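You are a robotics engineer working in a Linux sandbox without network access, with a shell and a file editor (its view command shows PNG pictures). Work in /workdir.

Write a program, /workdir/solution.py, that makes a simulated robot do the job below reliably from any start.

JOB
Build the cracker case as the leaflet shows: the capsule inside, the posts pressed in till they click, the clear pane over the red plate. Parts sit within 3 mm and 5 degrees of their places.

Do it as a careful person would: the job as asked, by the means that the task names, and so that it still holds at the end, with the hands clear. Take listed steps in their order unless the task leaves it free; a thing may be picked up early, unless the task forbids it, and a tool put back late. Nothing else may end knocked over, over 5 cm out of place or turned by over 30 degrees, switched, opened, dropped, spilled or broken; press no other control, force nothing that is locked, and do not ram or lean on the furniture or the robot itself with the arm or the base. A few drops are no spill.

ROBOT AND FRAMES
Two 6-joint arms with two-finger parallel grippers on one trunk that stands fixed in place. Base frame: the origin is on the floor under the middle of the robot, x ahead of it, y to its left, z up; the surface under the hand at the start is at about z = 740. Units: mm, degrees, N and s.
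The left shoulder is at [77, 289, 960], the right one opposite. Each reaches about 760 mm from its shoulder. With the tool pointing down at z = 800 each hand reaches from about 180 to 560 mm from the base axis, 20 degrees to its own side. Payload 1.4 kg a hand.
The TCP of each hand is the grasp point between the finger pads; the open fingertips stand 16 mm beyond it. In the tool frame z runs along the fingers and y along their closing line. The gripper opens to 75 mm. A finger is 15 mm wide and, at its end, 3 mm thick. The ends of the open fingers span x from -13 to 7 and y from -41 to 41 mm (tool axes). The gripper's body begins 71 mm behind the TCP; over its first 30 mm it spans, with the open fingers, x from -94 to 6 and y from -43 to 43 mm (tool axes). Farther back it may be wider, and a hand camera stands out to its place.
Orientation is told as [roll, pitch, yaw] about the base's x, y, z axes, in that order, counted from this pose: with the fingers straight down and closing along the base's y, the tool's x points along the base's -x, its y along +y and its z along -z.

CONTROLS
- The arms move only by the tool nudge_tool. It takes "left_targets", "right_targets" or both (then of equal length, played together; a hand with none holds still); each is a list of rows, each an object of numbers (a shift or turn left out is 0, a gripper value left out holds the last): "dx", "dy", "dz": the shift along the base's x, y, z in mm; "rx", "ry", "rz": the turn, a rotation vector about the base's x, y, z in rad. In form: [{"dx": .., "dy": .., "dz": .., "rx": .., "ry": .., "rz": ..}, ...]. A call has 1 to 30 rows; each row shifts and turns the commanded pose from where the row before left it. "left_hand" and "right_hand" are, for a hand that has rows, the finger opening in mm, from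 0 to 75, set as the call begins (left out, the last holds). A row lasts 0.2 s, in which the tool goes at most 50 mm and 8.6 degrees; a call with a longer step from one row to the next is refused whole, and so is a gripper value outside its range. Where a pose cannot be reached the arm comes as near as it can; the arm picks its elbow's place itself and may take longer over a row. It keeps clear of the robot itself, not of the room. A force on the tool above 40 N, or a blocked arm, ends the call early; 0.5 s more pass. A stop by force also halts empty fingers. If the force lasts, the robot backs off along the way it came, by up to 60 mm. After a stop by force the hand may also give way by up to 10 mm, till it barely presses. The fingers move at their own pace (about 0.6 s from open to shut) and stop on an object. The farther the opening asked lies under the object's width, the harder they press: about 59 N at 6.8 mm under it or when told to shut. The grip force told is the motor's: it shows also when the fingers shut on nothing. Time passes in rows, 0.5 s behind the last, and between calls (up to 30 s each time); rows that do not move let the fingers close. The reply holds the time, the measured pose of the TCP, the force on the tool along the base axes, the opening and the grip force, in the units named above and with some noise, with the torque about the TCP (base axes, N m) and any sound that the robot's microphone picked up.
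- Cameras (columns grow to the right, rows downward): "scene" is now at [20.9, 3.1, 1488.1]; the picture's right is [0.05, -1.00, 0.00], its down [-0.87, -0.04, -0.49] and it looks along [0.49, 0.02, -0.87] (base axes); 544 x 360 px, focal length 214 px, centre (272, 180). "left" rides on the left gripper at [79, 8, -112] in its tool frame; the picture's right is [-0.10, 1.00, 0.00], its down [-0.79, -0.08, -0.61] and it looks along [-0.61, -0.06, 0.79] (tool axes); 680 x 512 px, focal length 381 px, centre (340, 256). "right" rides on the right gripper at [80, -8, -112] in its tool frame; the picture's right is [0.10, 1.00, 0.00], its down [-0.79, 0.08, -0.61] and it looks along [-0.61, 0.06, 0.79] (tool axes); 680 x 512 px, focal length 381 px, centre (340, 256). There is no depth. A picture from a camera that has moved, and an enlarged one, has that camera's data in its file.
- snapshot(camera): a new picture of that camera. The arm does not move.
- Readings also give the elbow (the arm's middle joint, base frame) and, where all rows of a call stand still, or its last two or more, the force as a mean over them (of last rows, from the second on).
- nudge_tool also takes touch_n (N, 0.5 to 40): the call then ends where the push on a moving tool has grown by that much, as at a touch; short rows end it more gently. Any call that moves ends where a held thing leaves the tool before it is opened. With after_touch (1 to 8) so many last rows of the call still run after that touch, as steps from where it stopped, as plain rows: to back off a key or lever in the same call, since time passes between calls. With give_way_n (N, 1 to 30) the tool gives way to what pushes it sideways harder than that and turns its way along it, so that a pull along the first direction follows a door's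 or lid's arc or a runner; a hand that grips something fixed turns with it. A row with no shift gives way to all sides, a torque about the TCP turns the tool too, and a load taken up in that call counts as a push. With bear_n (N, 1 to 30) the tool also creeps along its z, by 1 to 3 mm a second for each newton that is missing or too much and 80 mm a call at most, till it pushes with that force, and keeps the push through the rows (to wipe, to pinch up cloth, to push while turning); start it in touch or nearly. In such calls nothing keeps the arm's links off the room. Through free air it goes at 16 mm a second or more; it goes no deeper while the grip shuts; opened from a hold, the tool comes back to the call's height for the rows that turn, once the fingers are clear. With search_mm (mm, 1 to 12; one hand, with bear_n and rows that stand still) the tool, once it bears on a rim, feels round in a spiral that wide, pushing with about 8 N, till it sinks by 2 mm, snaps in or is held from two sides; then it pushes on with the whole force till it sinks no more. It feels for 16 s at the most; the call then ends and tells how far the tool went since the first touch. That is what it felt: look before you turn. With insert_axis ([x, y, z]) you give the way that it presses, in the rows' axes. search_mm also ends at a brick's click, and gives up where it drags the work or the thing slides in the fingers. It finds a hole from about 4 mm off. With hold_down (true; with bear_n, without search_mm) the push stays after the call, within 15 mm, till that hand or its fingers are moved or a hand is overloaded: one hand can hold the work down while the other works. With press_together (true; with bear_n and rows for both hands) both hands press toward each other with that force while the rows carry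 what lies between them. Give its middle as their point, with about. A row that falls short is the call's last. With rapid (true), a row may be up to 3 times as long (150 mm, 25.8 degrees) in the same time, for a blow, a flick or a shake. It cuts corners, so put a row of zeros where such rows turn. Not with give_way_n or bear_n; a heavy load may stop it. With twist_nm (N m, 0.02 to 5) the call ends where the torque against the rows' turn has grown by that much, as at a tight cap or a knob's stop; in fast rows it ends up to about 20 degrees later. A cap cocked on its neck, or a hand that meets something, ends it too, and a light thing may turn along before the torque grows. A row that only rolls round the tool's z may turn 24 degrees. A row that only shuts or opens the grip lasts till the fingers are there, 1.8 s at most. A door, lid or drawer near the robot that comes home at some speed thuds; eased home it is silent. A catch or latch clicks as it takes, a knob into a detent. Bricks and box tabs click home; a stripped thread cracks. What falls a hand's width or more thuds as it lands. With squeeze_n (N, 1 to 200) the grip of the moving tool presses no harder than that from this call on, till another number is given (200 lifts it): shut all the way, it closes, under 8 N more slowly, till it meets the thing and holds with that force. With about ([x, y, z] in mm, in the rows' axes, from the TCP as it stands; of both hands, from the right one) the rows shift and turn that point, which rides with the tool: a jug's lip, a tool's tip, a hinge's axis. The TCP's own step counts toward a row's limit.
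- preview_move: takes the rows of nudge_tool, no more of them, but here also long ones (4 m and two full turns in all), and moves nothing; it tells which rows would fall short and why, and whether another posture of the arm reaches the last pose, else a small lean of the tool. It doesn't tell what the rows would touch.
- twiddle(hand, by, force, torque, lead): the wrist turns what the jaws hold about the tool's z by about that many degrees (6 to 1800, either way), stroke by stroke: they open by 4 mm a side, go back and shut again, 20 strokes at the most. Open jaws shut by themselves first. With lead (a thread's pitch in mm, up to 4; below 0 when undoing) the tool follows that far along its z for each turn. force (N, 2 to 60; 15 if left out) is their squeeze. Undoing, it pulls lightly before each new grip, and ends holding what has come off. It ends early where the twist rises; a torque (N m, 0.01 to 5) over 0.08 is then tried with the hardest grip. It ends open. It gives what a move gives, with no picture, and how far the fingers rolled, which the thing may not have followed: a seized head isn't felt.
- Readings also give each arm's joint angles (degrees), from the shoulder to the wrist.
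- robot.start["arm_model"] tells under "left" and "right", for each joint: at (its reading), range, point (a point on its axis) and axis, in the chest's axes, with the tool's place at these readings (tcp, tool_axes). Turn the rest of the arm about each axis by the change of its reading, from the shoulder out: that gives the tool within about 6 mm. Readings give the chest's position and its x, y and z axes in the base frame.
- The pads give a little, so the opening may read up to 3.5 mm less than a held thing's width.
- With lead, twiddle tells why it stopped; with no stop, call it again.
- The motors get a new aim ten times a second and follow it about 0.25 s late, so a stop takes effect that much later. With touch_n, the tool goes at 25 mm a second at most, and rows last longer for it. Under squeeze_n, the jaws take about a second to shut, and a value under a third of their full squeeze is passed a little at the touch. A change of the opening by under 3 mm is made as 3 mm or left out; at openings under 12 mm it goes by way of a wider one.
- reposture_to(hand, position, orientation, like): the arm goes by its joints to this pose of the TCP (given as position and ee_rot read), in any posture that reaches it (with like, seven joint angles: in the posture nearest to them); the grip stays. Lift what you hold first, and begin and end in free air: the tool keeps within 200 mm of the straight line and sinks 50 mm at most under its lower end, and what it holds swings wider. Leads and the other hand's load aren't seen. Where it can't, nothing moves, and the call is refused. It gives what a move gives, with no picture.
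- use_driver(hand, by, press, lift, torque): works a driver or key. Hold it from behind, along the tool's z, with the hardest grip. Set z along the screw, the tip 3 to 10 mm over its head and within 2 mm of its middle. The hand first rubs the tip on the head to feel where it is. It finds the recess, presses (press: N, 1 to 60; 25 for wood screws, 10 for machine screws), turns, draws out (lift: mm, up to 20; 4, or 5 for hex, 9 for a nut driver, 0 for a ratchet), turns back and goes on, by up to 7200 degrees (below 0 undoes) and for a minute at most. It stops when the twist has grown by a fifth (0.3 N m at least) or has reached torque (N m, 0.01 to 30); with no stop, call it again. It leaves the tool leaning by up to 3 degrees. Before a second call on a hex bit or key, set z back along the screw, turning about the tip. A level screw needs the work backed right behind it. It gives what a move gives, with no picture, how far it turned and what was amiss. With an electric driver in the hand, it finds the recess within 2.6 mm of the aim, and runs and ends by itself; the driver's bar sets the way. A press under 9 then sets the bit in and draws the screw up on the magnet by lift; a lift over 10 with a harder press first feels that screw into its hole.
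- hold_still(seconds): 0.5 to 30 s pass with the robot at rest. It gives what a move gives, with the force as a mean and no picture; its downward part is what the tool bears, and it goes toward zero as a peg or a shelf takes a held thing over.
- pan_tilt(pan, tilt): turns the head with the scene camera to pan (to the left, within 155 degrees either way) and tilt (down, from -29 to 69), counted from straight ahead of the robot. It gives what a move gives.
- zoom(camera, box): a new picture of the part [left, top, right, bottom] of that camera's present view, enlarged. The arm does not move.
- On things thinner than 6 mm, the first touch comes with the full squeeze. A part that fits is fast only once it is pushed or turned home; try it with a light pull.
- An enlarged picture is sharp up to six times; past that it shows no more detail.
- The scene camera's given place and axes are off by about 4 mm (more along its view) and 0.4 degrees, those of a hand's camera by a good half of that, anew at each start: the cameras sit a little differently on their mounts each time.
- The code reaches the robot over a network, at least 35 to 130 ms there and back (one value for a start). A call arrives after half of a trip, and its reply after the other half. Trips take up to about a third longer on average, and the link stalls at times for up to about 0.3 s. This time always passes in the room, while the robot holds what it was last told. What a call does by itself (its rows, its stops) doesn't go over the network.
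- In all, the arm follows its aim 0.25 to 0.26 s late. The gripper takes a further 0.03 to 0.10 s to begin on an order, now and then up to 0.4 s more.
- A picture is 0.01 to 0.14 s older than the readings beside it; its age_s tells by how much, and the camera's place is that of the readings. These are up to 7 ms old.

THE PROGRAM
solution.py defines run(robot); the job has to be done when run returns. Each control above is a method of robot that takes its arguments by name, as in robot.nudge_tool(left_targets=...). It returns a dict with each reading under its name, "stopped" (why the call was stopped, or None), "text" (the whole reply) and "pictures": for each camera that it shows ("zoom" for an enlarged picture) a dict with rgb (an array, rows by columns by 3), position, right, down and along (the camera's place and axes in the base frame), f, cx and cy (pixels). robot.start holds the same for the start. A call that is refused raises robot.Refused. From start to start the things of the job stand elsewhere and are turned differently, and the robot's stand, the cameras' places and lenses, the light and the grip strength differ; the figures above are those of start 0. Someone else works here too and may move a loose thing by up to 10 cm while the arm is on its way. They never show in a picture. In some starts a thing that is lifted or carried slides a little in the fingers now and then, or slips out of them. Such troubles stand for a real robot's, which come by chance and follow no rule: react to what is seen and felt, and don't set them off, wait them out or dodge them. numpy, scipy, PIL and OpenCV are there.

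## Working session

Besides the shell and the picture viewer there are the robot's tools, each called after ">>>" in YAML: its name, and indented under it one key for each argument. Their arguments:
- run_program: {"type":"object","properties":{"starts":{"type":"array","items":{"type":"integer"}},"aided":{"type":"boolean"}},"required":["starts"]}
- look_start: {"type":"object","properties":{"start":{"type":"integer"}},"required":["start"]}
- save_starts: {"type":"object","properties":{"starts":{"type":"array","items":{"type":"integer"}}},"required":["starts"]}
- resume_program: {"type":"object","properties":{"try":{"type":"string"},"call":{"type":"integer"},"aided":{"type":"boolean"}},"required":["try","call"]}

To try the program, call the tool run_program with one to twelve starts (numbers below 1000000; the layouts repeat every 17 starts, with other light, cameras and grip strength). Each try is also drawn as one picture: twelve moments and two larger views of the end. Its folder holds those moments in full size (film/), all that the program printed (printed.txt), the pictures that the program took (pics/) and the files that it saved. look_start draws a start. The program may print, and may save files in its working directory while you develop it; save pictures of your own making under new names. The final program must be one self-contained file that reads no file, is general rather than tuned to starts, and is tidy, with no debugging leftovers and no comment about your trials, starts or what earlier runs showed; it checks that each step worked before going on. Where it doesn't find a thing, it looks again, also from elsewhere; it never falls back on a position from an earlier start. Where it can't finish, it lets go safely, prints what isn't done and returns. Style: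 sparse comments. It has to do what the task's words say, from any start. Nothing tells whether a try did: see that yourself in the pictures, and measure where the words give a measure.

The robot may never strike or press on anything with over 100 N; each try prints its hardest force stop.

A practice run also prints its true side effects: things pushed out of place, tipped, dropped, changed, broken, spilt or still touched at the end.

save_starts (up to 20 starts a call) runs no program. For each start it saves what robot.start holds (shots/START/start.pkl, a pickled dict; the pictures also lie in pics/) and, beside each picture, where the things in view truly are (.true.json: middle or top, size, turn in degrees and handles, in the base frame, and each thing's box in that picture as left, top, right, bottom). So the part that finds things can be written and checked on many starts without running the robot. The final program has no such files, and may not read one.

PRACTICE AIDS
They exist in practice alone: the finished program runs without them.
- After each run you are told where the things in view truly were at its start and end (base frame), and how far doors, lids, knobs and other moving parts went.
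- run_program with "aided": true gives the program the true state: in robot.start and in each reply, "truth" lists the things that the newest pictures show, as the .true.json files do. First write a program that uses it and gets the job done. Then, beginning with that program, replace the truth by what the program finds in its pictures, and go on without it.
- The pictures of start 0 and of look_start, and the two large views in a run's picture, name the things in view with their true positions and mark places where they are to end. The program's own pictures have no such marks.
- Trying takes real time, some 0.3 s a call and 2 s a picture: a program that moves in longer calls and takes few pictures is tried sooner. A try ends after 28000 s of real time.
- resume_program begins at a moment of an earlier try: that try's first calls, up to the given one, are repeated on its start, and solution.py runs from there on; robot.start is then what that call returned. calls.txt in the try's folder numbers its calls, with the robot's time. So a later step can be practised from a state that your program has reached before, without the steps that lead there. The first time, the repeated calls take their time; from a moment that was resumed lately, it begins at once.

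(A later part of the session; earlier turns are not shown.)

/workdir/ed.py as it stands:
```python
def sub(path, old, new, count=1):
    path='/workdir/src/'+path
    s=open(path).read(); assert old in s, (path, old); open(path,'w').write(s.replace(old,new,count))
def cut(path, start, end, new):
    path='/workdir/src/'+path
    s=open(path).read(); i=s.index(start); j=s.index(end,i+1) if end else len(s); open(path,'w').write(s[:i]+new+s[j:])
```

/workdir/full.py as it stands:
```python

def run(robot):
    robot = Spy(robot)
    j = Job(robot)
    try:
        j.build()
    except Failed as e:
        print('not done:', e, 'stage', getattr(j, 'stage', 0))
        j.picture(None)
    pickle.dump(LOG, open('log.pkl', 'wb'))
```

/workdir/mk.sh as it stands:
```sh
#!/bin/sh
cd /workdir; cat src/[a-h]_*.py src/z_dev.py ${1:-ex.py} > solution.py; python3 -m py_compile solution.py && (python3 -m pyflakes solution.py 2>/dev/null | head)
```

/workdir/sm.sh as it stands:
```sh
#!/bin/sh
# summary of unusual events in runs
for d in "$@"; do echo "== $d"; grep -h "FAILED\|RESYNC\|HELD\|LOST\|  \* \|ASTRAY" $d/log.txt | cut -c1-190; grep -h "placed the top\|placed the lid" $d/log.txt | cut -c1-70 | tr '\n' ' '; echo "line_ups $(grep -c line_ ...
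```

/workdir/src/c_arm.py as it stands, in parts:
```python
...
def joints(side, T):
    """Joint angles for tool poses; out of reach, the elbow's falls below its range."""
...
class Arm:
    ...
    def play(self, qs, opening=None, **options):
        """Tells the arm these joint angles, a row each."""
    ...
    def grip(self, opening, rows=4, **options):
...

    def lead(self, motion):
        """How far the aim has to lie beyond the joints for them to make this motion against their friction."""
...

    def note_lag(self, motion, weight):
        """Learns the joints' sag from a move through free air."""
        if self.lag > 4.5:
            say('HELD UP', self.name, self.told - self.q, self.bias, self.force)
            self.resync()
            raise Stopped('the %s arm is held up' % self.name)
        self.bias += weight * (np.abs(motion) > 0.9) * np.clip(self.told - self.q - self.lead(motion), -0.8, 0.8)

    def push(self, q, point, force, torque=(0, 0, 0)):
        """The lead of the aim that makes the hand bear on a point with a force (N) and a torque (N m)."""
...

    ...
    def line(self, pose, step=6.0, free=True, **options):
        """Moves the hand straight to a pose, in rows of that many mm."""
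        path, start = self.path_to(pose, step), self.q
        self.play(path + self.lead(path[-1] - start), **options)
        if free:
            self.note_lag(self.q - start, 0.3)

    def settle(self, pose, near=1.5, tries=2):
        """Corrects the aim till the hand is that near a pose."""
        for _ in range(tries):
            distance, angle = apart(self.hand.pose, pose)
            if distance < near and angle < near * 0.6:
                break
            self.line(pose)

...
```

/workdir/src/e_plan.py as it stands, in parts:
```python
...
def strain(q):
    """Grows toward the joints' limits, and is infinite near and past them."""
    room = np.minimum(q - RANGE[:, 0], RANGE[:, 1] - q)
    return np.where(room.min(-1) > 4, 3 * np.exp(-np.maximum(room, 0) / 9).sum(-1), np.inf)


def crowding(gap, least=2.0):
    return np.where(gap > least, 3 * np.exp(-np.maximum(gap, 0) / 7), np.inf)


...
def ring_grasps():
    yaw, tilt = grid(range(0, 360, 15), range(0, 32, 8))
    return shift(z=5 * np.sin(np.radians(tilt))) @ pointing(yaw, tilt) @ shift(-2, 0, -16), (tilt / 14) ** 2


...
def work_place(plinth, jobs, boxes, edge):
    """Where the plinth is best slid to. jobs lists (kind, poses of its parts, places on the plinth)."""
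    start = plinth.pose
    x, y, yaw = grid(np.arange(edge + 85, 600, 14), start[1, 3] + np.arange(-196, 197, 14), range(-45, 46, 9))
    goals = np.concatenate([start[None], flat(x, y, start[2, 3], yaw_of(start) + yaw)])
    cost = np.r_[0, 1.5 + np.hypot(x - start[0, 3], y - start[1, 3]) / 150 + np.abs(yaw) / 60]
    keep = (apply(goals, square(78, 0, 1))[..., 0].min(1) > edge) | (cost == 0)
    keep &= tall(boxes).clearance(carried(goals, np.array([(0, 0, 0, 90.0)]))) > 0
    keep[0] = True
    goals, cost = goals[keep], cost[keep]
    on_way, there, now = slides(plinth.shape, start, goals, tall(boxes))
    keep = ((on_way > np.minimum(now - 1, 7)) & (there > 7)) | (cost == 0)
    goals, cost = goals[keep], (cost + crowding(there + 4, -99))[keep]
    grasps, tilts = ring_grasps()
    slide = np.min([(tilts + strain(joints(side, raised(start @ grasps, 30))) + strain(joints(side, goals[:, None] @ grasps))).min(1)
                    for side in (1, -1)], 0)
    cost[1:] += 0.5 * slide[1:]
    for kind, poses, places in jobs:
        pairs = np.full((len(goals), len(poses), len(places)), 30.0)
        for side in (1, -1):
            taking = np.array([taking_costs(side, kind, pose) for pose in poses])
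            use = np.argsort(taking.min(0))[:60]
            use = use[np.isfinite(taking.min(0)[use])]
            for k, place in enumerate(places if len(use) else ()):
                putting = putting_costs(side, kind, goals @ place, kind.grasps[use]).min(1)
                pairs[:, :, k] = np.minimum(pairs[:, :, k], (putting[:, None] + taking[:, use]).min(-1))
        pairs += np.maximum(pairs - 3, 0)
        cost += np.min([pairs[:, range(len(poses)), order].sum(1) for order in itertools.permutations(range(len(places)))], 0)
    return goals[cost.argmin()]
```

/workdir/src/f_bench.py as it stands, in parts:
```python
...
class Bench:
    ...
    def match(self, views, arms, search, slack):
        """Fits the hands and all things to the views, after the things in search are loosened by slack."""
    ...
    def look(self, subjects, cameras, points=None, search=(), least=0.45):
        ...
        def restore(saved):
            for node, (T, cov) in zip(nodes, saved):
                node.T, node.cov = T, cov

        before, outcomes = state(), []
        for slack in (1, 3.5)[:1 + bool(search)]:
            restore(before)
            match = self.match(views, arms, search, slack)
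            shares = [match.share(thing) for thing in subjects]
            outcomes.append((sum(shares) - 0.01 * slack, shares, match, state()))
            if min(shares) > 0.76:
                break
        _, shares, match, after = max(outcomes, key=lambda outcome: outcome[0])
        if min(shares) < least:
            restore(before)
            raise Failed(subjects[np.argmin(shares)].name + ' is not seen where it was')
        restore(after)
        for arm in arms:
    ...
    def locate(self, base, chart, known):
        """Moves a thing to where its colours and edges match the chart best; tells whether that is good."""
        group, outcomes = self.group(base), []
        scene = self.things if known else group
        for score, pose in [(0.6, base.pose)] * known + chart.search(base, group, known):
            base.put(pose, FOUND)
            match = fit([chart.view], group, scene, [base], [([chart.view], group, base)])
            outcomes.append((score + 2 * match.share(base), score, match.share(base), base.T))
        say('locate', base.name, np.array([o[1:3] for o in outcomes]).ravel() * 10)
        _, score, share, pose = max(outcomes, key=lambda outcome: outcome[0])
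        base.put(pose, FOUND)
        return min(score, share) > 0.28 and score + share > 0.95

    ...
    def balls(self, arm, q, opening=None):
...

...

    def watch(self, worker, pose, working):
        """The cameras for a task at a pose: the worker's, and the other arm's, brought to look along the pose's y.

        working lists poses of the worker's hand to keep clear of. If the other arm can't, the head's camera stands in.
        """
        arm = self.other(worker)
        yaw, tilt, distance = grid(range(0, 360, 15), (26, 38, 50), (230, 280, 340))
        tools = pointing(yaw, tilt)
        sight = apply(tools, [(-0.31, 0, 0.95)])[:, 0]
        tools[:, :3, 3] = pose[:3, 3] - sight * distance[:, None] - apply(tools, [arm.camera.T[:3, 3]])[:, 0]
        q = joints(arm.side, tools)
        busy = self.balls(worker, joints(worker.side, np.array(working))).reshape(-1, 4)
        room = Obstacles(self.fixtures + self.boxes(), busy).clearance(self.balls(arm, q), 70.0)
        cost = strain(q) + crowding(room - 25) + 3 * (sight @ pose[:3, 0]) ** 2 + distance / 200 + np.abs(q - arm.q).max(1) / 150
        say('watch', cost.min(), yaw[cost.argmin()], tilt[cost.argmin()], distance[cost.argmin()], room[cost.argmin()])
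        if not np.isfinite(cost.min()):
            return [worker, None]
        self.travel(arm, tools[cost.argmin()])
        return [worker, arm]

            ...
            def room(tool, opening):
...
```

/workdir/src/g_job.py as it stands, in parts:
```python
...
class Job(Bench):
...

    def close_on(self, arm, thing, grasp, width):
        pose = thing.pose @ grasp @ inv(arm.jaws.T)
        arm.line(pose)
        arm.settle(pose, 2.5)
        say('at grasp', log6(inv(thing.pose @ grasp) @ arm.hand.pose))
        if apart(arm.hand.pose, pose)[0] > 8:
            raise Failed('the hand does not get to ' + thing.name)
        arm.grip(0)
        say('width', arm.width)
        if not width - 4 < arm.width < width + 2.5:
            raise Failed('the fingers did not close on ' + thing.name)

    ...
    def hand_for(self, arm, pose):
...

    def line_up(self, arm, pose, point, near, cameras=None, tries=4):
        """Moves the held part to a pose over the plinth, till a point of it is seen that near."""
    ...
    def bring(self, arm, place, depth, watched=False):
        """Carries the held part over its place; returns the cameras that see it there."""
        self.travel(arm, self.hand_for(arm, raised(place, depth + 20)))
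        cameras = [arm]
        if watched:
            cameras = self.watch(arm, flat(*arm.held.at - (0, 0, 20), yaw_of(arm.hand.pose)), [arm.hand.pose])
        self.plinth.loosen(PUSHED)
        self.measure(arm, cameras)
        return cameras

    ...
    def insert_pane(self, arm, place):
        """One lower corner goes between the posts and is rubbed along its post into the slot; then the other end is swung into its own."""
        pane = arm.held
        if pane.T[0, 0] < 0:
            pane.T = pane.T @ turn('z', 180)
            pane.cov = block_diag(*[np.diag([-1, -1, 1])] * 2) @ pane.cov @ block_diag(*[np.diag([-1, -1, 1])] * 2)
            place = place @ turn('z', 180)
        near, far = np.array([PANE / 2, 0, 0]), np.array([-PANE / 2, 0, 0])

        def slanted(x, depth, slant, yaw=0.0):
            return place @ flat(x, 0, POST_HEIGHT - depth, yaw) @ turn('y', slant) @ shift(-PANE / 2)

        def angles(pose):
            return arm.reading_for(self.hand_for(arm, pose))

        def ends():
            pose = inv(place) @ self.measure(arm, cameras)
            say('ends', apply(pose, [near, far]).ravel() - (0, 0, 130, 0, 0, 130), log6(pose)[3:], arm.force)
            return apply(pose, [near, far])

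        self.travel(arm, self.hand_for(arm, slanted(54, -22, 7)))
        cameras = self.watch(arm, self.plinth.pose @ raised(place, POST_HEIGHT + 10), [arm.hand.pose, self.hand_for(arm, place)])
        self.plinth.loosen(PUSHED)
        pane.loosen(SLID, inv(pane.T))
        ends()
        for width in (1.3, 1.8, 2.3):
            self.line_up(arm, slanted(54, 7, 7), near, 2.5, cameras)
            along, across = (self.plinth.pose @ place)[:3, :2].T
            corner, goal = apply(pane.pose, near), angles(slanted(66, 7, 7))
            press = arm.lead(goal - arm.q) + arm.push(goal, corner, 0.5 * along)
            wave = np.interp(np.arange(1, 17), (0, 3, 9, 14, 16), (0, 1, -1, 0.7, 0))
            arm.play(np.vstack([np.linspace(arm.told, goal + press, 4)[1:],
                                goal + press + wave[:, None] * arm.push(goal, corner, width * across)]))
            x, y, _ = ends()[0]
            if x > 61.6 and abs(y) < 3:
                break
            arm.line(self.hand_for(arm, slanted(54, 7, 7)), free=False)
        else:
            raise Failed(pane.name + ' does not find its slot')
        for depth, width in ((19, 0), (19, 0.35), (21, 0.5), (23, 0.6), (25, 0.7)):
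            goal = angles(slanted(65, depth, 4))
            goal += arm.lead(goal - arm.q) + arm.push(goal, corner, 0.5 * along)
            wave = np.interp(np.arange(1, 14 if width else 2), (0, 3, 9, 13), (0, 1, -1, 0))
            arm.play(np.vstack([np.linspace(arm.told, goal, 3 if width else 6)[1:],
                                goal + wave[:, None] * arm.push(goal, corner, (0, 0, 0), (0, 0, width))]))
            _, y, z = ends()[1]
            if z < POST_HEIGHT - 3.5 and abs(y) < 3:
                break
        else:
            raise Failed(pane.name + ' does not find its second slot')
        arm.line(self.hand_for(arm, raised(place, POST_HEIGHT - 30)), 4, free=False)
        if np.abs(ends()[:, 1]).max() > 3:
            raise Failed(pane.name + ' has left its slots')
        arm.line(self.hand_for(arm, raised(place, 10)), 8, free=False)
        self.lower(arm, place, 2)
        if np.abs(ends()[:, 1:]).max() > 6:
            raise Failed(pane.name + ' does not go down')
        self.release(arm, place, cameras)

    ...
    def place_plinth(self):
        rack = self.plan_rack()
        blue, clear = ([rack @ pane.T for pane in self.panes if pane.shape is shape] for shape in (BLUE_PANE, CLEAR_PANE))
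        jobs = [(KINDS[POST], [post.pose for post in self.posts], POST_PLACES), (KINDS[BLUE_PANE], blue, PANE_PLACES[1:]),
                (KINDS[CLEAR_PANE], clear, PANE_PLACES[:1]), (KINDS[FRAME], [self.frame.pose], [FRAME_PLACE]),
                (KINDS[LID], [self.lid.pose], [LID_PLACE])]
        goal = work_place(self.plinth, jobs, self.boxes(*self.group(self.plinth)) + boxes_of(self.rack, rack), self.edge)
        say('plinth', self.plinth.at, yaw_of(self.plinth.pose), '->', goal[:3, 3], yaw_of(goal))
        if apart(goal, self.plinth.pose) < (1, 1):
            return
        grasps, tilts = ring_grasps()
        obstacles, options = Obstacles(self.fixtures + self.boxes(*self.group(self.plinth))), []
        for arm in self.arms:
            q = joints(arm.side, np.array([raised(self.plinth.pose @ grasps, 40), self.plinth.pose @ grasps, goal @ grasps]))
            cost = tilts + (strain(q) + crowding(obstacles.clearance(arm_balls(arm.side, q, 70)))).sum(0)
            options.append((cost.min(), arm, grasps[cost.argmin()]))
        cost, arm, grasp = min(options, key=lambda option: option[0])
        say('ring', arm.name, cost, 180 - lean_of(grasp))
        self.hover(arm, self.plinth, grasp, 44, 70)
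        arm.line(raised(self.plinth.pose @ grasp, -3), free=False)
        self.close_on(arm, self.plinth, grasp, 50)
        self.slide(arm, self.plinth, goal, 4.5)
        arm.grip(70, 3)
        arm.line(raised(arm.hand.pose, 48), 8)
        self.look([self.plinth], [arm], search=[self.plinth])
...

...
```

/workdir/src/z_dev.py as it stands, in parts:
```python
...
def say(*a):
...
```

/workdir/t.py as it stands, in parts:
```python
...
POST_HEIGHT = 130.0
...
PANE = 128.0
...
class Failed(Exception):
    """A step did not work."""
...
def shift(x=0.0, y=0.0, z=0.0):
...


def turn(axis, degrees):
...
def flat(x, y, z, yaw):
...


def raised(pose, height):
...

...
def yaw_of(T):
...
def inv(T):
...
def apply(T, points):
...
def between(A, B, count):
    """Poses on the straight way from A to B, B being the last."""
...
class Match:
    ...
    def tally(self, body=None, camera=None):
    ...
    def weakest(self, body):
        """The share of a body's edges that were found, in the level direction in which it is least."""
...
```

```bash
cd /workdir; cp -r src src_024; python3 - <<'E'
from ed import *
sub('f_bench.py',"""            outcomes.append((score + 2 * match.share(base), score, match.share(base), base.T))
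""","""            found, total = match.tally(base)
            share = (found + 1.8) / (total + 3)
            outcomes.append((score + 2 * share, score, share, base.T))
""")
sub('e_plan.py',"d - 15)","d - 25)")
sub('e_plan.py',"""    return np.where(room.min(-1) > 4, 3 * np.exp(-np.maximum(room, 0) / 9).sum(-1), np.inf)
""","""    least = room.min(-1)
    return np.where(least > 1, 3 * np.exp(-np.maximum(room, 0) / 9).sum(-1) + 4 * np.maximum(4 - least, 0), np.inf)
""")
sub('e_plan.py',"""def crowding(gap, least=2.0):
    return np.where(gap > least, 3 * np.exp(-np.maximum(gap, 0) / 7), np.inf)
""","""def crowding(gap):
    return np.where(gap > 0, 3 * np.exp(-np.maximum(gap, 0) / 7) + 4 * np.maximum(2 - gap, 0), np.inf)
""")
sub('e_plan.py',"crowding(there + 4, -99)","crowding(np.maximum(there, 0) + 4)")
sub('f_bench.py',"""        busy = self.balls(worker, joints(worker.side, np.array(working))).reshape(-1, 4)
""","""        busy = self.balls(worker, joints(worker.side, np.array([worker.hand.pose, *between(worker.hand.pose, end, 3)]))).reshape(-1, 4)
""")
sub('f_bench.py',"def watch(self, worker, pose, working):","def watch(self, worker, pose, end):")
sub('f_bench.py',"working lists poses of the worker's hand to keep clear of. If","It keeps clear of the worker's way to the pose end. If")
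sub('f_bench.py',"crowding(room - 25)","crowding(room - 24)")
sub('g_job.py',"[arm.hand.pose, self.hand_for(arm, place)])","self.hand_for(arm, place))")
sub('g_job.py',"""            cameras = self.watch(arm, flat(*arm.held.at - (0, 0, 20), yaw_of(arm.hand.pose)), [arm.hand.pose])
""","""            below = arm.held.at - (0, 0, arm.held.shape.radius - 60)
            cameras = self.watch(arm, flat(*below, yaw_of(arm.hand.pose)), self.hand_for(arm, place))
""")
# settling
sub('c_arm.py',"self.bias += weight * (np.abs(motion) > 0.9) *","self.bias += weight * (np.abs(motion) > 0.5) *")
sub('c_arm.py',"self.note_lag(self.q - start, 0.3)","self.note_lag(path[-1] - start, 0.5)")
sub('c_arm.py',"def settle(self, pose, near=1.5, tries=2):","def settle(self, pose, near=2.5, tries=3):")
sub('g_job.py',"""    def close_on(self, arm, thing, grasp, width):
        pose = thing.pose @ grasp @ inv(arm.jaws.T)
        arm.line(pose)
        arm.settle(pose, 2.5)
""","""    def close_on(self, arm, thing, grasp, width, sink=0.0):
        pose = thing.pose @ grasp @ inv(arm.jaws.T)
        arm.line(pose)
        arm.settle(pose)
""")
sub('g_job.py',"""        arm.grip(0)
        say('width', arm.width)""","""        if sink:
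            arm.line(raised(pose, -sink), free=False)
        arm.grip(0)
        say('width', arm.width)""")
sub('g_job.py',"""        arm.line(raised(self.plinth.pose @ grasp, -3), free=False)
        self.close_on(arm, self.plinth, grasp, 50)
""","""        self.close_on(arm, self.plinth, grasp, 50, 6)
""")
sub('e_plan.py',"shift(z=5 * np.sin(np.radians(tilt)))","shift(z=2 + 5 * np.sin(np.radians(tilt)))")
# pane
cut('g_job.py',"        for width in (1.3, 1.8, 2.3):","        for depth, width in","""        aside = 0.0
        for _ in range(4):
            self.line_up(arm, place @ shift(y=aside) @ inv(place) @ slanted(54, 7, 7), near, 2.5, cameras)
            along, across = (self.plinth.pose @ place)[:3, :2].T
            corner, goal = apply(pane.pose, near), angles(place @ shift(y=aside) @ inv(place) @ slanted(66, 7, 7))
            press = arm.lead(goal - arm.q) + arm.push(goal, corner, 0.5 * along)
            wave = np.interp(np.arange(1, 22), (0, 2, 5, 9, 13, 18, 21), (0, 0.55, -0.8, 1.05, -1.3, 1.3, 0))
            arm.play(np.vstack([np.linspace(arm.told, goal + press, 4)[1:],
                                goal + press + wave[:, None] * arm.push(goal, corner, across)]))
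            x, y, _ = ends()[0]
            if 61.6 < x < 66 and abs(y) < 5.5:
                break
            aside -= 2.5 * np.sign(y)
            arm.line(arm.hand.pose + shift(*-10 * along) - np.eye(4), free=False)
        else:
            raise Failed(pane.name + ' does not find its slot')
""")
sub('g_job.py',"""        def slanted(x, depth, slant, yaw=0.0):
            return place @ flat(x, 0, POST_HEIGHT - depth, yaw) @ turn('y', slant) @ shift(-PANE / 2)
""","""        def slanted(x, depth, slant):
            return place @ shift(x, aside, POST_HEIGHT - depth) @ turn('y', slant) @ shift(-PANE / 2)
""")
sub('g_job.py',"place @ shift(y=aside) @ inv(place) @ ","",2)
sub('g_job.py',"        aside = 0.0\n","")
sub('g_job.py',"near, far = np.array([PANE / 2, 0, 0]), np.array([-PANE / 2, 0, 0])","near, far, aside = np.array([PANE / 2, 0, 0]), np.array([-PANE / 2, 0, 0]), 0.0")
sub('g_job.py',"arm.hand.pose + shift(*-10 * along) - np.eye(4)","shift(*-10 * along) @ arm.hand.pose")
sub('g_job.py',"""        for depth, width in""","""        aside = 0.5 * y
        for depth, width in""")
sub('g_job.py',"""            _, y, z = ends()[1]
            if z < POST_HEIGHT - 3.5 and abs(y) < 3:
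""","""            first, second = ends()
            if second[2] < POST_HEIGHT - 3.5 and abs(second[1] - first[1]) < 3.5:
""")
sub('g_job.py',"if np.abs(ends()[:, 1]).max() > 3:","if np.abs(ends()[:, 1]).max() > 5.5:")
# moved things
sub('f_bench.py',"""            shares = [match.share(thing) for thing in subjects]
""","""            shares = [min(match.share(thing), 0.2 + match.weakest(thing)) for thing in subjects]
""")
E
grep -h " fit " runs/02[34]_*/log.txt | grep -o " [a-z]*:[01]\.[0-9]*/[01]\.[0-9]*" | awk -F'[:/]' '{ if ($2>0.45 && $3<0.3) c[$1]++; n[$1]++ } END {for (k in n) print k, n[k], c[k]+0}'; ./mk.sh full.py
```

```text
 plin 1132 0
 lid 107 0
 post 478 16
 fram 142 0
 pane 820 70
 hold 38 3
 caps 132 0
```

```bash
cd /workdir; python3 - <<'E'
from ed import *
sub('f_bench.py',"""            shares = [min(match.share(thing), 0.2 + match.weakest(thing)) for thing in subjects]
""","""            weakest = min([match.weakest(thing) for thing in search if not thing.parent], default=1)
            shares = [min(match.share(thing), 0.2 + weakest) for thing in subjects]
            if weakest < 0.5: say('WEAK', subjects[0].name, weakest)
""")
E
sed -i 's/ASTRAY/WEAK/' sm.sh; ./mk.sh full.py
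```

```text
(no output)
```

>>> run_program:
  starts: [68,82,83,99,100,102,103,104,105,106,107,108]

```text
start 68: the program ran to its end; ended at 566 s after 350 calls; force stops 0; side effects: none; picture: runs/025_start68/film.png
truly, at the start (base frame, mm): case plinth middle [524.0, -29.0, 755.0], turned 154.0 degrees; blue pane middle [576.0, -266.0, 814.0], turned -85.0 degrees; blue pane middle [441.0, -277.0, 814.0], turned -85.0 degrees; blue pane middle [531.0, -270.0, 814.0], turned -85.0 degrees; clear pane middle [486.0, -273.0, 814.0], turned -85.0 degrees; drying capsule middle [311.0, -65.0, 756.0], turned 99.0 degrees; top frame middle [399.0, 218.0, 750.0], turned 164.0 degrees; case lid middle [654.0, 306.0, 758.0], turned -67.0 degrees; slotted post middle [353.0, -143.0, 820.0], turned -98.0 degrees; slotted post middle [346.0, -195.0, 820.0], turned -98.0 degrees; slotted post middle [339.0, -246.0, 820.0], turned -98.0 degrees; slotted post middle [331.0, -298.0, 820.0], turned -98.0 degrees; post holder middle [342.0, -221.0, 751.0], turned -98.0 degrees; pane holder middle [508.0, -272.0, 757.0], turned -85.0 degrees; white cracker box lid flap middle [445.0, -424.0, 741.0], turned to 0.0 degrees (shut 90.0, open 0.0); white cracker box left lid wing middle [335.0, -517.0, 741.0], turned to 0.0 degrees (shut 90.0, open 0.0)
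truly, at the end (base frame, mm): case plinth middle [342.0, -13.0, 755.0], turned -180.0 degrees; blue pane middle [272.0, -13.0, 828.0], turned -90.0 degrees; drying capsule middle [343.0, -13.0, 780.0], turned 115.0 degrees; top frame middle [342.0, -13.0, 892.0], turned 180.0 degrees; case lid middle [343.0, -13.0, 914.0], turned -91.0 degrees; slotted post middle [272.0, -84.0, 822.0], turned -90.0 degrees; slotted post middle [272.0, 56.0, 822.0], turned -89.0 degrees; white cracker box left lid wing middle [335.0, -517.0, 741.0], turned to 0.0 degrees (shut 90.0, open 0.0); white cracker box left back ear middle [325.0, -621.0, 741.0], turned to 0.0 degrees (shut 90.0, open 0.0); white cracker box lid middle [445.0, -520.0, 741.0], turned to 0.0 degrees (shut 90.0, open 0.0); white cracker box lid flap middle [445.0, -424.0, 741.0], turned to 0.0 degrees (shut 90.0, open 0.0); white cracker box left side middle [324.0, -727.0, 741.0], turned to 0.0 degrees (shut 90.0, open 0.0); post holder middle [342.0, -221.0, 751.0], turned -98.0 degrees; white cracker box back wall middle [445.0, -621.0, 741.0], turned to -0.0 degrees (shut 90.0, open 0.0); pane holder middle [467.0, -277.0, 757.0], turned -90.0 degrees; white cracker box middle [445.0, -727.0, 741.0], turned 0.0 degrees
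truly, parts that move: white cracker box lid flap turns from 90 (shut) to 0 (open) degrees: 0 at the start, 0 to 0 on the way, 0 at the end; white cracker box left lid wing turns from 90 (shut) to 0 (open) degrees: 0 at the start, 0 to 0 on the way, 0 at the end; white cracker box lid turns from 90 (shut) to 0 (open) degrees: 0 at the start, 0 to 0 on the way, 0 at the end; white cracker box left back ear turns from 90 (shut) to 0 (open) degrees: 0 at the start, 0 to 0 on the way, 0 at the end; white cracker box right lid wing turns from 90 (shut) to 0 (open) degrees: 0 at the start, 0 to 0 on the way, 0 at the end; white cracker box left side turns from 90 (shut) to 0 (open) degrees: 0 at the start, 0 to 0 on the way, 0 at the end; white cracker box back wall turns from 90 (shut) to 0 (open) degrees: -0 at the start, -0 to -0 on the way, -0 at the end

start 82: the program ran to its end; ended at 570 s after 333 calls; force stops 0; side effects: none; picture: runs/025_start82/film.png
truly, at the start (base frame, mm): case plinth middle [475.0, -39.0, 755.0], turned -89.0 degrees; blue pane middle [598.0, -259.0, 814.0], turned -81.0 degrees; blue pane middle [465.0, -280.0, 814.0], turned -81.0 degrees; blue pane middle [554.0, -266.0, 814.0], turned -81.0 degrees; clear pane middle [509.0, -273.0, 814.0], turned -81.0 degrees; drying capsule middle [320.0, -75.0, 756.0], turned 8.0 degrees; top frame middle [398.0, 204.0, 750.0], turned -82.0 degrees; case lid middle [617.0, 166.0, 758.0], turned -148.0 degrees; slotted post middle [363.0, -216.0, 820.0], turned -96.0 degrees; slotted post middle [358.0, -268.0, 820.0], turned -96.0 degrees; slotted post middle [352.0, -319.0, 820.0], turned -96.0 degrees; slotted post middle [347.0, -371.0, 820.0], turned -96.0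 degrees; white cracker box left lid wing middle [335.0, -567.0, 741.0], turned to 0.0 degrees (shut 90.0, open 0.0); white cracker box left back ear middle [325.0, -671.0, 741.0], turned to 0.0 degrees (shut 90.0, open 0.0); white cracker box lid flap middle [445.0, -474.0, 741.0], turned to 0.0 degrees (shut 90.0, open 0.0); post holder middle [355.0, -294.0, 751.0], turned -96.0 degrees
truly, at the end (base frame, mm): case plinth middle [340.0, -76.0, 755.0], turned -89.0 degrees; clear pane middle [270.0, -79.0, 828.0], turned 91.0 degrees; drying capsule middle [341.0, -76.0, 780.0], turned -26.0 degrees; top frame middle [340.0, -76.0, 892.0], turned -178.0 degrees; case lid middle [341.0, -77.0, 914.0], turned -178.0 degrees; slotted post middle [272.0, -148.0, 822.0], turned -179.0 degrees; slotted post middle [269.0, -8.0, 822.0], turned -89.0 degrees; white cracker box left lid wing middle [335.0, -567.0, 741.0], turned to 0.0 degrees (shut 90.0, open 0.0); post holder middle [354.0, -294.0, 751.0], turned -96.0 degrees; white cracker box lid flap middle [445.0, -474.0, 741.0], turned to 0.0 degrees (shut 90.0, open 0.0); white cracker box left back ear middle [325.0, -671.0, 741.0], turned to 0.0 degrees (shut 90.0, open 0.0); white cracker box lid middle [445.0, -570.0, 741.0], turned to 0.0 degrees (shut 90.0, open 0.0); white cracker box back wall middle [445.0, -671.0, 741.0], turned to -0.0 degrees (shut 90.0, open 0.0); pane holder middle [499.0, -271.0, 757.0], turned -68.0 degrees; white cracker box left side middle [325.0, -777.0, 741.0], turned to 0.0 degrees (shut 90.0, open 0.0)
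truly, parts that move: white cracker box left lid wing turns from 90 (shut) to 0 (open) degrees: 0 at the start, 0 to 0 on the way, 0 at the end; white cracker box left back ear turns from 90 (shut) to 0 (open) degrees: 0 at the start, 0 to 0 on the way, 0 at the end; white cracker box lid flap turns from 90 (shut) to 0 (open) degrees: 0 at the start, 0 to 0 on the way, 0 at the end; white cracker box lid turns from 90 (shut) to 0 (open) degrees: 0 at the start, 0 to 0 on the way, 0 at the end; white cracker box right lid wing turns from 90 (shut) to 0 (open) degrees: 0 at the start, 0 to 0 on the way, 0 at the end; white cracker box back wall turns from 90 (shut) to 0 (open) degrees: -0 at the start, -0 to -0 on the way, -0 at the end; white cracker box left side turns from 90 (shut) to 0 (open) degrees: 0 at the start, 0 to 0 on the way, 0 at the end

start 83: the program ran to its end; ended at 540 s after 319 calls; force stops 0; side effects: none; picture: runs/025_start83/film.png
truly, at the start (base frame, mm): case plinth middle [479.0, -37.0, 755.0], turned 64.0 degrees; blue pane middle [525.0, -277.0, 814.0], turned -106.0 degrees; blue pane middle [395.0, -240.0, 814.0], turned -106.0 degrees; blue pane middle [482.0, -265.0, 814.0], turned -106.0 degrees; clear pane middle [438.0, -253.0, 814.0], turned -106.0 degrees; drying capsule middle [271.0, 34.0, 756.0], turned 46.0 degrees; top frame middle [353.0, 202.0, 750.0], turned -9.0 degrees; case lid middle [533.0, 175.0, 758.0], turned -172.0 degrees; slotted post middle [285.0, -197.0, 820.0], turned -98.0 degrees; slotted post middle [277.0, -249.0, 820.0], turned -98.0 degrees; slotted post middle [270.0, -300.0, 820.0], turned -98.0 degrees; slotted post middle [263.0, -352.0, 820.0], turned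 -98.0 degrees; post holder middle [274.0, -275.0, 751.0], turned -98.0 degrees; pane holder middle [460.0, -259.0, 757.0], turned -106.0 degrees; white cracker box lid flap middle [395.0, -474.0, 741.0], turned to 0.0 degrees (shut 90.0, open 0.0); white cracker box left lid wing middle [285.0, -567.0, 741.0], turned to 0.0 degrees (shut 90.0, open 0.0)
truly, at the end (base frame, mm): case plinth middle [293.0, -39.0, 755.0], turned 90.0 degrees; blue pane middle [223.0, -40.0, 828.0], turned -90.0 degrees; blue pane middle [293.0, -109.0, 828.0], turned -180.0 degrees; clear pane middle [363.0, -38.0, 828.0], turned -90.0 degrees; drying capsule middle [292.0, -39.0, 780.0], turned 74.0 degrees; top frame middle [292.0, -40.0, 892.0], turned 0.0 degrees; case lid middle [499.0, 143.0, 758.0], turned -175.0 degrees; slotted post middle [223.0, -109.0, 822.0], turned -90.0 degrees; slotted post middle [363.0, -109.0, 822.0], turned -180.0 degrees; slotted post middle [222.0, 31.0, 822.0], turned 90.0 degrees; white cracker box left lid wing middle [285.0, -567.0, 741.0], turned to 0.0 degrees (shut 90.0, open 0.0); post holder middle [273.0, -275.0, 751.0], turned -98.0 degrees; white cracker box lid flap middle [395.0, -474.0, 741.0], turned to 0.0 degrees (shut 90.0, open 0.0); white cracker box lid middle [395.0, -570.0, 741.0], turned to 0.0 degrees (shut 90.0, open 0.0); white cracker box left back ear middle [275.0, -671.0, 741.0], turned to 0.0 degrees (shut 90.0, open 0.0); white cracker box back wall middle [395.0, -671.0, 741.0], turned to -0.0 degrees (shut 90.0, open 0.0)
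truly, parts that move: white cracker box lid flap turns from 90 (shut) to 0 (open) degrees: 0 at the start, 0 to 0 on the way, 0 at the end; white cracker box left lid wing turns from 90 (shut) to 0 (open) degrees: 0 at the start, 0 to 0 on the way, 0 at the end; white cracker box lid turns from 90 (shut) to 0 (open) degrees: 0 at the start, 0 to 0 on the way, 0 at the end; white cracker box left back ear turns from 90 (shut) to 0 (open) degrees: 0 at the start, 0 to 0 on the way, 0 at the end; white cracker box right lid wing turns from 90 (shut) to 0 (open) degrees: 0 at the start, 0 to 0 on the way, 0 at the end; white cracker box back wall turns from 90 (shut) to 0 (open) degrees: -0 at the start, -0 to -0 on the way, -0 at the end
not done: the lid is out of reach stage 12

start 99: the program ran to its end; ended at 548 s after 325 calls; force stops 0; side effects: none; picture: runs/025_start99/film.png
truly, at the start (base frame, mm): case plinth middle [475.0, -39.0, 755.0], turned -89.0 degrees; blue pane middle [598.0, -260.0, 814.0], turned -81.0 degrees; blue pane middle [465.0, -280.0, 814.0], turned -81.0 degrees; blue pane middle [554.0, -267.0, 814.0], turned -81.0 degrees; clear pane middle [509.0, -273.0, 814.0], turned -81.0 degrees; drying capsule middle [320.0, -75.0, 756.0], turned 8.0 degrees; top frame middle [398.0, 204.0, 750.0], turned -82.0 degrees; case lid middle [617.0, 165.0, 758.0], turned -148.0 degrees; slotted post middle [363.0, -216.0, 820.0], turned -96.0 degrees; slotted post middle [358.0, -268.0, 820.0], turned -96.0 degrees; slotted post middle [352.0, -320.0, 820.0], turned -96.0 degrees; slotted post middle [347.0, -371.0, 820.0], turned -96.0 degrees; post holder middle [355.0, -294.0, 751.0], turned -96.0 degrees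; pane holder middle [532.0, -270.0, 757.0], turned -81.0 degrees; white cracker box lid flap middle [445.0, -474.0, 741.0], turned to 0.0 degrees (shut 90.0, open 0.0); white cracker box left lid wing middle [335.0, -567.0, 741.0], turned to 0.0 degrees (shut 90.0, open 0.0)
truly, at the end (base frame, mm): case plinth middle [339.0, -78.0, 755.0], turned -89.0 degrees; blue pane middle [410.0, -75.0, 828.0], turned 91.0 degrees; blue pane middle [341.0, -147.0, 828.0], turned 2.0 degrees; clear pane middle [269.0, -80.0, 828.0], turned 91.0 degrees; drying capsule middle [339.0, -78.0, 780.0], turned -31.0 degrees; top frame middle [340.0, -78.0, 892.0], turned -179.0 degrees; case lid middle [340.0, -78.0, 914.0], turned -179.0 degrees; slotted post middle [268.0, -9.0, 822.0], turned -89.0 degrees; slotted post middle [271.0, -149.0, 822.0], turned -179.0 degrees; slotted post middle [411.0, -146.0, 822.0], turned -178.0 degrees; white cracker box left lid wing middle [335.0, -567.0, 741.0], turned to 0.0 degrees (shut 90.0, open 0.0); post holder middle [354.0, -294.0, 751.0], turned -96.0 degrees; white cracker box lid flap middle [445.0, -474.0, 741.0], turned to 0.0 degrees (shut 90.0, open 0.0); white cracker box left back ear middle [325.0, -671.0, 741.0], turned to 0.0 degrees (shut 90.0, open 0.0); white cracker box lid middle [445.0, -570.0, 741.0], turned to 0.0 degrees (shut 90.0, open 0.0); white cracker box back wall middle [445.0, -671.0, 741.0], turned to -0.0 degrees (shut 90.0, open 0.0)
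truly, parts that move: white cracker box lid flap turns from 90 (shut) to 0 (open) degrees: 0 at the start, 0 to 0 on the way, 0 at the end; white cracker box left lid wing turns from 90 (shut) to 0 (open) degrees: 0 at the start, 0 to 0 on the way, 0 at the end; white cracker box lid turns from 90 (shut) to 0 (open) degrees: 0 at the start, 0 to 0 on the way, 0 at the end; white cracker box left back ear turns from 90 (shut) to 0 (open) degrees: 0 at the start, 0 to 0 on the way, 0 at the end; white cracker box right lid wing turns from 90 (shut) to 0 (open) degrees: 0 at the start, 0 to 0 on the way, 0 at the end; white cracker box back wall turns from 90 (shut) to 0 (open) degrees: -0 at the start, -0 to -0 on the way, -0 at the end

start 100: the program ran to its end; ended at 532 s after 292 calls; force stops 0; side effects: none; picture: runs/025_start100/film.png
truly, at the start (base frame, mm): case plinth middle [479.0, -37.0, 755.0], turned 64.0 degrees; blue pane middle [525.0, -277.0, 814.0], turned -106.0 degrees; blue pane middle [395.0, -240.0, 814.0], turned -106.0 degrees; blue pane middle [482.0, -265.0, 814.0], turned -106.0 degrees; clear pane middle [438.0, -253.0, 814.0], turned -106.0 degrees; drying capsule middle [271.0, 34.0, 756.0], turned 46.0 degrees; top frame middle [353.0, 202.0, 750.0], turned -9.0 degrees; case lid middle [533.0, 175.0, 758.0], turned -172.0 degrees; slotted post middle [285.0, -197.0, 820.0], turned -98.0 degrees; slotted post middle [277.0, -249.0, 820.0], turned -98.0 degrees; slotted post middle [270.0, -300.0, 820.0], turned -98.0 degrees; slotted post middle [263.0, -352.0, 820.0], turned -98.0 degrees; pane holder middle [460.0, -259.0, 757.0], turned -106.0 degrees; post holder middle [274.0, -275.0,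 751.0], turned -98.0 degrees; white cracker box lid flap middle [395.0, -474.0, 741.0], turned to 0.0 degrees (shut 90.0, open 0.0); white cracker box lid middle [395.0, -570.0, 741.0], turned to 0.0 degrees (shut 90.0, open 0.0)
truly, at the end (base frame, mm): case plinth middle [299.0, -43.0, 755.0], turned 88.0 degrees; blue pane middle [229.0, -41.0, 828.0], turned -92.0 degrees; drying capsule middle [298.0, -44.0, 780.0], turned 86.0 degrees; top frame middle [299.0, -43.0, 892.0], turned -1.0 degrees; case lid middle [299.0, -44.0, 914.0], turned 179.0 degrees; slotted post middle [227.0, -111.0, 822.0], turned 178.0 degrees; slotted post middle [231.0, 29.0, 822.0], turned -92.0 degrees; white cracker box left lid wing middle [285.0, -567.0, 741.0], turned to 0.0 degrees (shut 90.0, open 0.0); white cracker box lid flap middle [395.0, -474.0, 741.0], turned to 0.0 degrees (shut 90.0, open 0.0); post holder middle [273.0, -274.0, 751.0], turned -98.0 degrees; white cracker box lid middle [395.0, -570.0, 741.0], turned to 0.0 degrees (shut 90.0, open 0.0); white cracker box left back ear middle [275.0, -671.0, 741.0], turned to 0.0 degrees (shut 90.0, open 0.0); white cracker box back wall middle [395.0, -671.0, 741.0], turned to -0.0 degrees (shut 90.0, open 0.0); white cracker box right lid wing middle [505.0, -567.0, 741.0], turned to 0.0 degrees (shut 90.0, open 0.0); white cracker box left side middle [274.0, -777.0, 741.0], turned to 0.0 degrees (shut 90.0, open 0.0); pane holder middle [460.0, -259.0, 757.0], turned -106.0 degrees
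truly, parts that move: white cracker box lid flap turns from 90 (shut) to 0 (open) degrees: 0 at the start, 0 to 0 on the way, 0 at the end; white cracker box lid turns from 90 (shut) to 0 (open) degrees: 0 at the start, 0 to 0 on the way, 0 at the end; white cracker box left lid wing turns from 90 (shut) to 0 (open) degrees: 0 at the start, 0 to 0 on the way, 0 at the end; white cracker box left back ear turns from 90 (shut) to 0 (open) degrees: 0 at the start, 0 to 0 on the way, 0 at the end; white cracker box right lid wing turns from 90 (shut) to 0 (open) degrees: 0 at the start, 0 to 0 on the way, 0 at the end; white cracker box back wall turns from 90 (shut) to 0 (open) degrees: -0 at the start, -0 to -0 on the way, -0 at the end; white cracker box left side turns from 90 (shut) to 0 (open) degrees: 0 at the start, 0 to 0 on the way, 0 at the end

start 102: the program ran to its end; ended at 543 s after 327 calls; force stops 0; side effects: none; picture: runs/025_start102/film.png
truly, at the start (base frame, mm): case plinth middle [524.0, -29.0, 755.0], turned 154.0 degrees; blue pane middle [576.0, -266.0, 814.0], turned -85.0 degrees; blue pane middle [441.0, -277.0, 814.0], turned -85.0 degrees; blue pane middle [531.0, -270.0, 814.0], turned -85.0 degrees; clear pane middle [486.0, -273.0, 814.0], turned -85.0 degrees; drying capsule middle [311.0, -65.0, 756.0], turned 99.0 degrees; top frame middle [399.0, 218.0, 750.0], turned 164.0 degrees; case lid middle [654.0, 306.0, 758.0], turned -67.0 degrees; slotted post middle [353.0, -143.0, 820.0], turned -98.0 degrees; slotted post middle [346.0, -195.0, 820.0], turned -98.0 degrees; slotted post middle [339.0, -246.0, 820.0], turned -98.0 degrees; slotted post middle [331.0, -298.0, 820.0], turned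 -98.0 degrees; white cracker box left lid wing middle [335.0, -517.0, 741.0], turned to 0.0 degrees (shut 90.0, open 0.0); white cracker box left back ear middle [325.0, -621.0, 741.0], turned to 0.0 degrees (shut 90.0, open 0.0); white cracker box lid middle [445.0, -520.0, 741.0], turned to 0.0 degrees (shut 90.0, open 0.0); white cracker box lid flap middle [445.0, -424.0, 741.0], turned to 0.0 degrees (shut 90.0, open 0.0)
truly, at the end (base frame, mm): case plinth middle [341.0, -1.0, 755.0], turned -180.0 degrees; blue pane middle [271.0, -1.0, 828.0], turned -90.0 degrees; drying capsule middle [341.0, -2.0, 780.0], turned 95.0 degrees; top frame middle [342.0, -1.0, 892.0], turned -180.0 degrees; case lid middle [342.0, -1.0, 914.0], turned -90.0 degrees; slotted post middle [271.0, -72.0, 822.0], turned -90.0 degrees; slotted post middle [271.0, 68.0, 822.0], turned -90.0 degrees; white cracker box left lid wing middle [335.0, -517.0, 741.0], turned to 0.0 degrees (shut 90.0, open 0.0); white cracker box left back ear middle [325.0, -621.0, 741.0], turned to 0.0 degrees (shut 90.0, open 0.0); white cracker box lid flap middle [445.0, -424.0, 741.0], turned to 0.0 degrees (shut 90.0, open 0.0); white cracker box lid middle [445.0, -520.0, 741.0], turned to 0.0 degrees (shut 90.0, open 0.0); post holder middle [342.0, -221.0, 751.0], turned -98.0 degrees; white cracker box back wall middle [445.0, -621.0, 741.0], turned to -0.0 degrees (shut 90.0, open 0.0); white cracker box left side middle [324.0, -727.0, 741.0], turned to 0.0 degrees (shut 90.0, open 0.0); pane holder middle [465.0, -278.0, 757.0], turned -96.0 degrees
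truly, parts that move: white cracker box left lid wing turns from 90 (shut) to 0 (open) degrees: 0 at the start, 0 to 0 on the way, 0 at the end; white cracker box left back ear turns from 90 (shut) to 0 (open) degrees: 0 at the start, 0 to 0 on the way, 0 at the end; white cracker box lid turns from 90 (shut) to 0 (open) degrees: 0 at the start, 0 to 0 on the way, 0 at the end; white cracker box lid flap turns from 90 (shut) to 0 (open) degrees: 0 at the start, 0 to 0 on the way, 0 at the end; white cracker box right lid wing turns from 90 (shut) to 0 (open) degrees: 0 at the start, 0 to 0 on the way, 0 at the end; white cracker box back wall turns from 90 (shut) to 0 (open) degrees: -0 at the start, -0 to -0 on the way, -0 at the end; white cracker box left side turns from 90 (shut) to 0 (open) degrees: 0 at the start, 0 to 0 on the way, 0 at the end

start 103: the program ran to its end; ended at 500 s after 296 calls; force stops 0; side effects: none; picture: runs/025_start103/film.png
truly, at the start (base frame, mm): case plinth middle [480.0, 73.0, 755.0], turned 123.0 degrees; blue pane middle [515.0, -188.0, 814.0], turned -96.0 degrees; blue pane middle [381.0, -174.0, 814.0], turned -96.0 degrees; blue pane middle [470.0, -184.0, 814.0], turned -96.0 degrees; clear pane middle [426.0, -179.0, 814.0], turned -96.0 degrees; drying capsule middle [267.0, -49.0, 756.0], turned 70.0 degrees; top frame middle [340.0, 306.0, 750.0], turned -92.0 degrees; case lid middle [548.0, 325.0, 758.0], turned 79.0 degrees; slotted post middle [282.0, -121.0, 820.0], turned -96.0 degrees; slotted post middle [277.0, -173.0, 820.0], turned -96.0 degrees; slotted post middle [271.0, -225.0, 820.0], turned -96.0 degrees; slotted post middle [266.0, -277.0, 820.0], turned -96.0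 degrees; white cracker box left lid wing middle [285.0, -467.0, 741.0], turned to 0.0 degrees (shut 90.0, open 0.0); white cracker box left back ear middle [275.0, -571.0, 741.0], turned to 0.0 degrees (shut 90.0, open 0.0); white cracker box lid middle [395.0, -470.0, 741.0], turned to 0.0 degrees (shut 90.0, open 0.0); white cracker box lid flap middle [395.0, -374.0, 741.0], turned to 0.0 degrees (shut 90.0, open 0.0)
truly, at the end (base frame, mm): case plinth middle [299.0, 19.0, 755.0], turned 88.0 degrees; blue pane middle [229.0, 22.0, 828.0], turned -92.0 degrees; top frame middle [299.0, 20.0, 892.0], turned -92.0 degrees; case lid middle [298.0, 19.0, 914.0], turned -2.0 degrees; slotted post middle [226.0, -48.0, 822.0], turned -92.0 degrees; slotted post middle [231.0, 92.0, 822.0], turned -2.0 degrees; white cracker box left lid wing middle [285.0, -467.0, 741.0], turned to 0.0 degrees (shut 90.0, open 0.0); white cracker box left back ear middle [275.0, -571.0, 741.0], turned to 0.0 degrees (shut 90.0, open 0.0); white cracker box lid middle [395.0, -470.0, 741.0], turned to 0.0 degrees (shut 90.0, open 0.0); white cracker box left side middle [275.0, -677.0, 741.0], turned to 0.0 degrees (shut 90.0, open 0.0); white cracker box back wall middle [395.0, -571.0, 741.0], turned to -0.0 degrees (shut 90.0, open 0.0); white cracker box lid flap middle [395.0, -374.0, 741.0], turned to 0.0 degrees (shut 90.0, open 0.0); white cracker box middle [395.0, -677.0, 741.0], turned 0.0 degrees; post holder middle [274.0, -199.0, 751.0], turned -96.0 degrees; white cracker box right lid wing middle [506.0, -467.0, 741.0], turned to 0.0 degrees (shut 90.0, open 0.0); white cracker box left front ear middle [275.0, -784.0, 741.0], turned to -0.0 degrees (shut 90.0,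 open 0.0)
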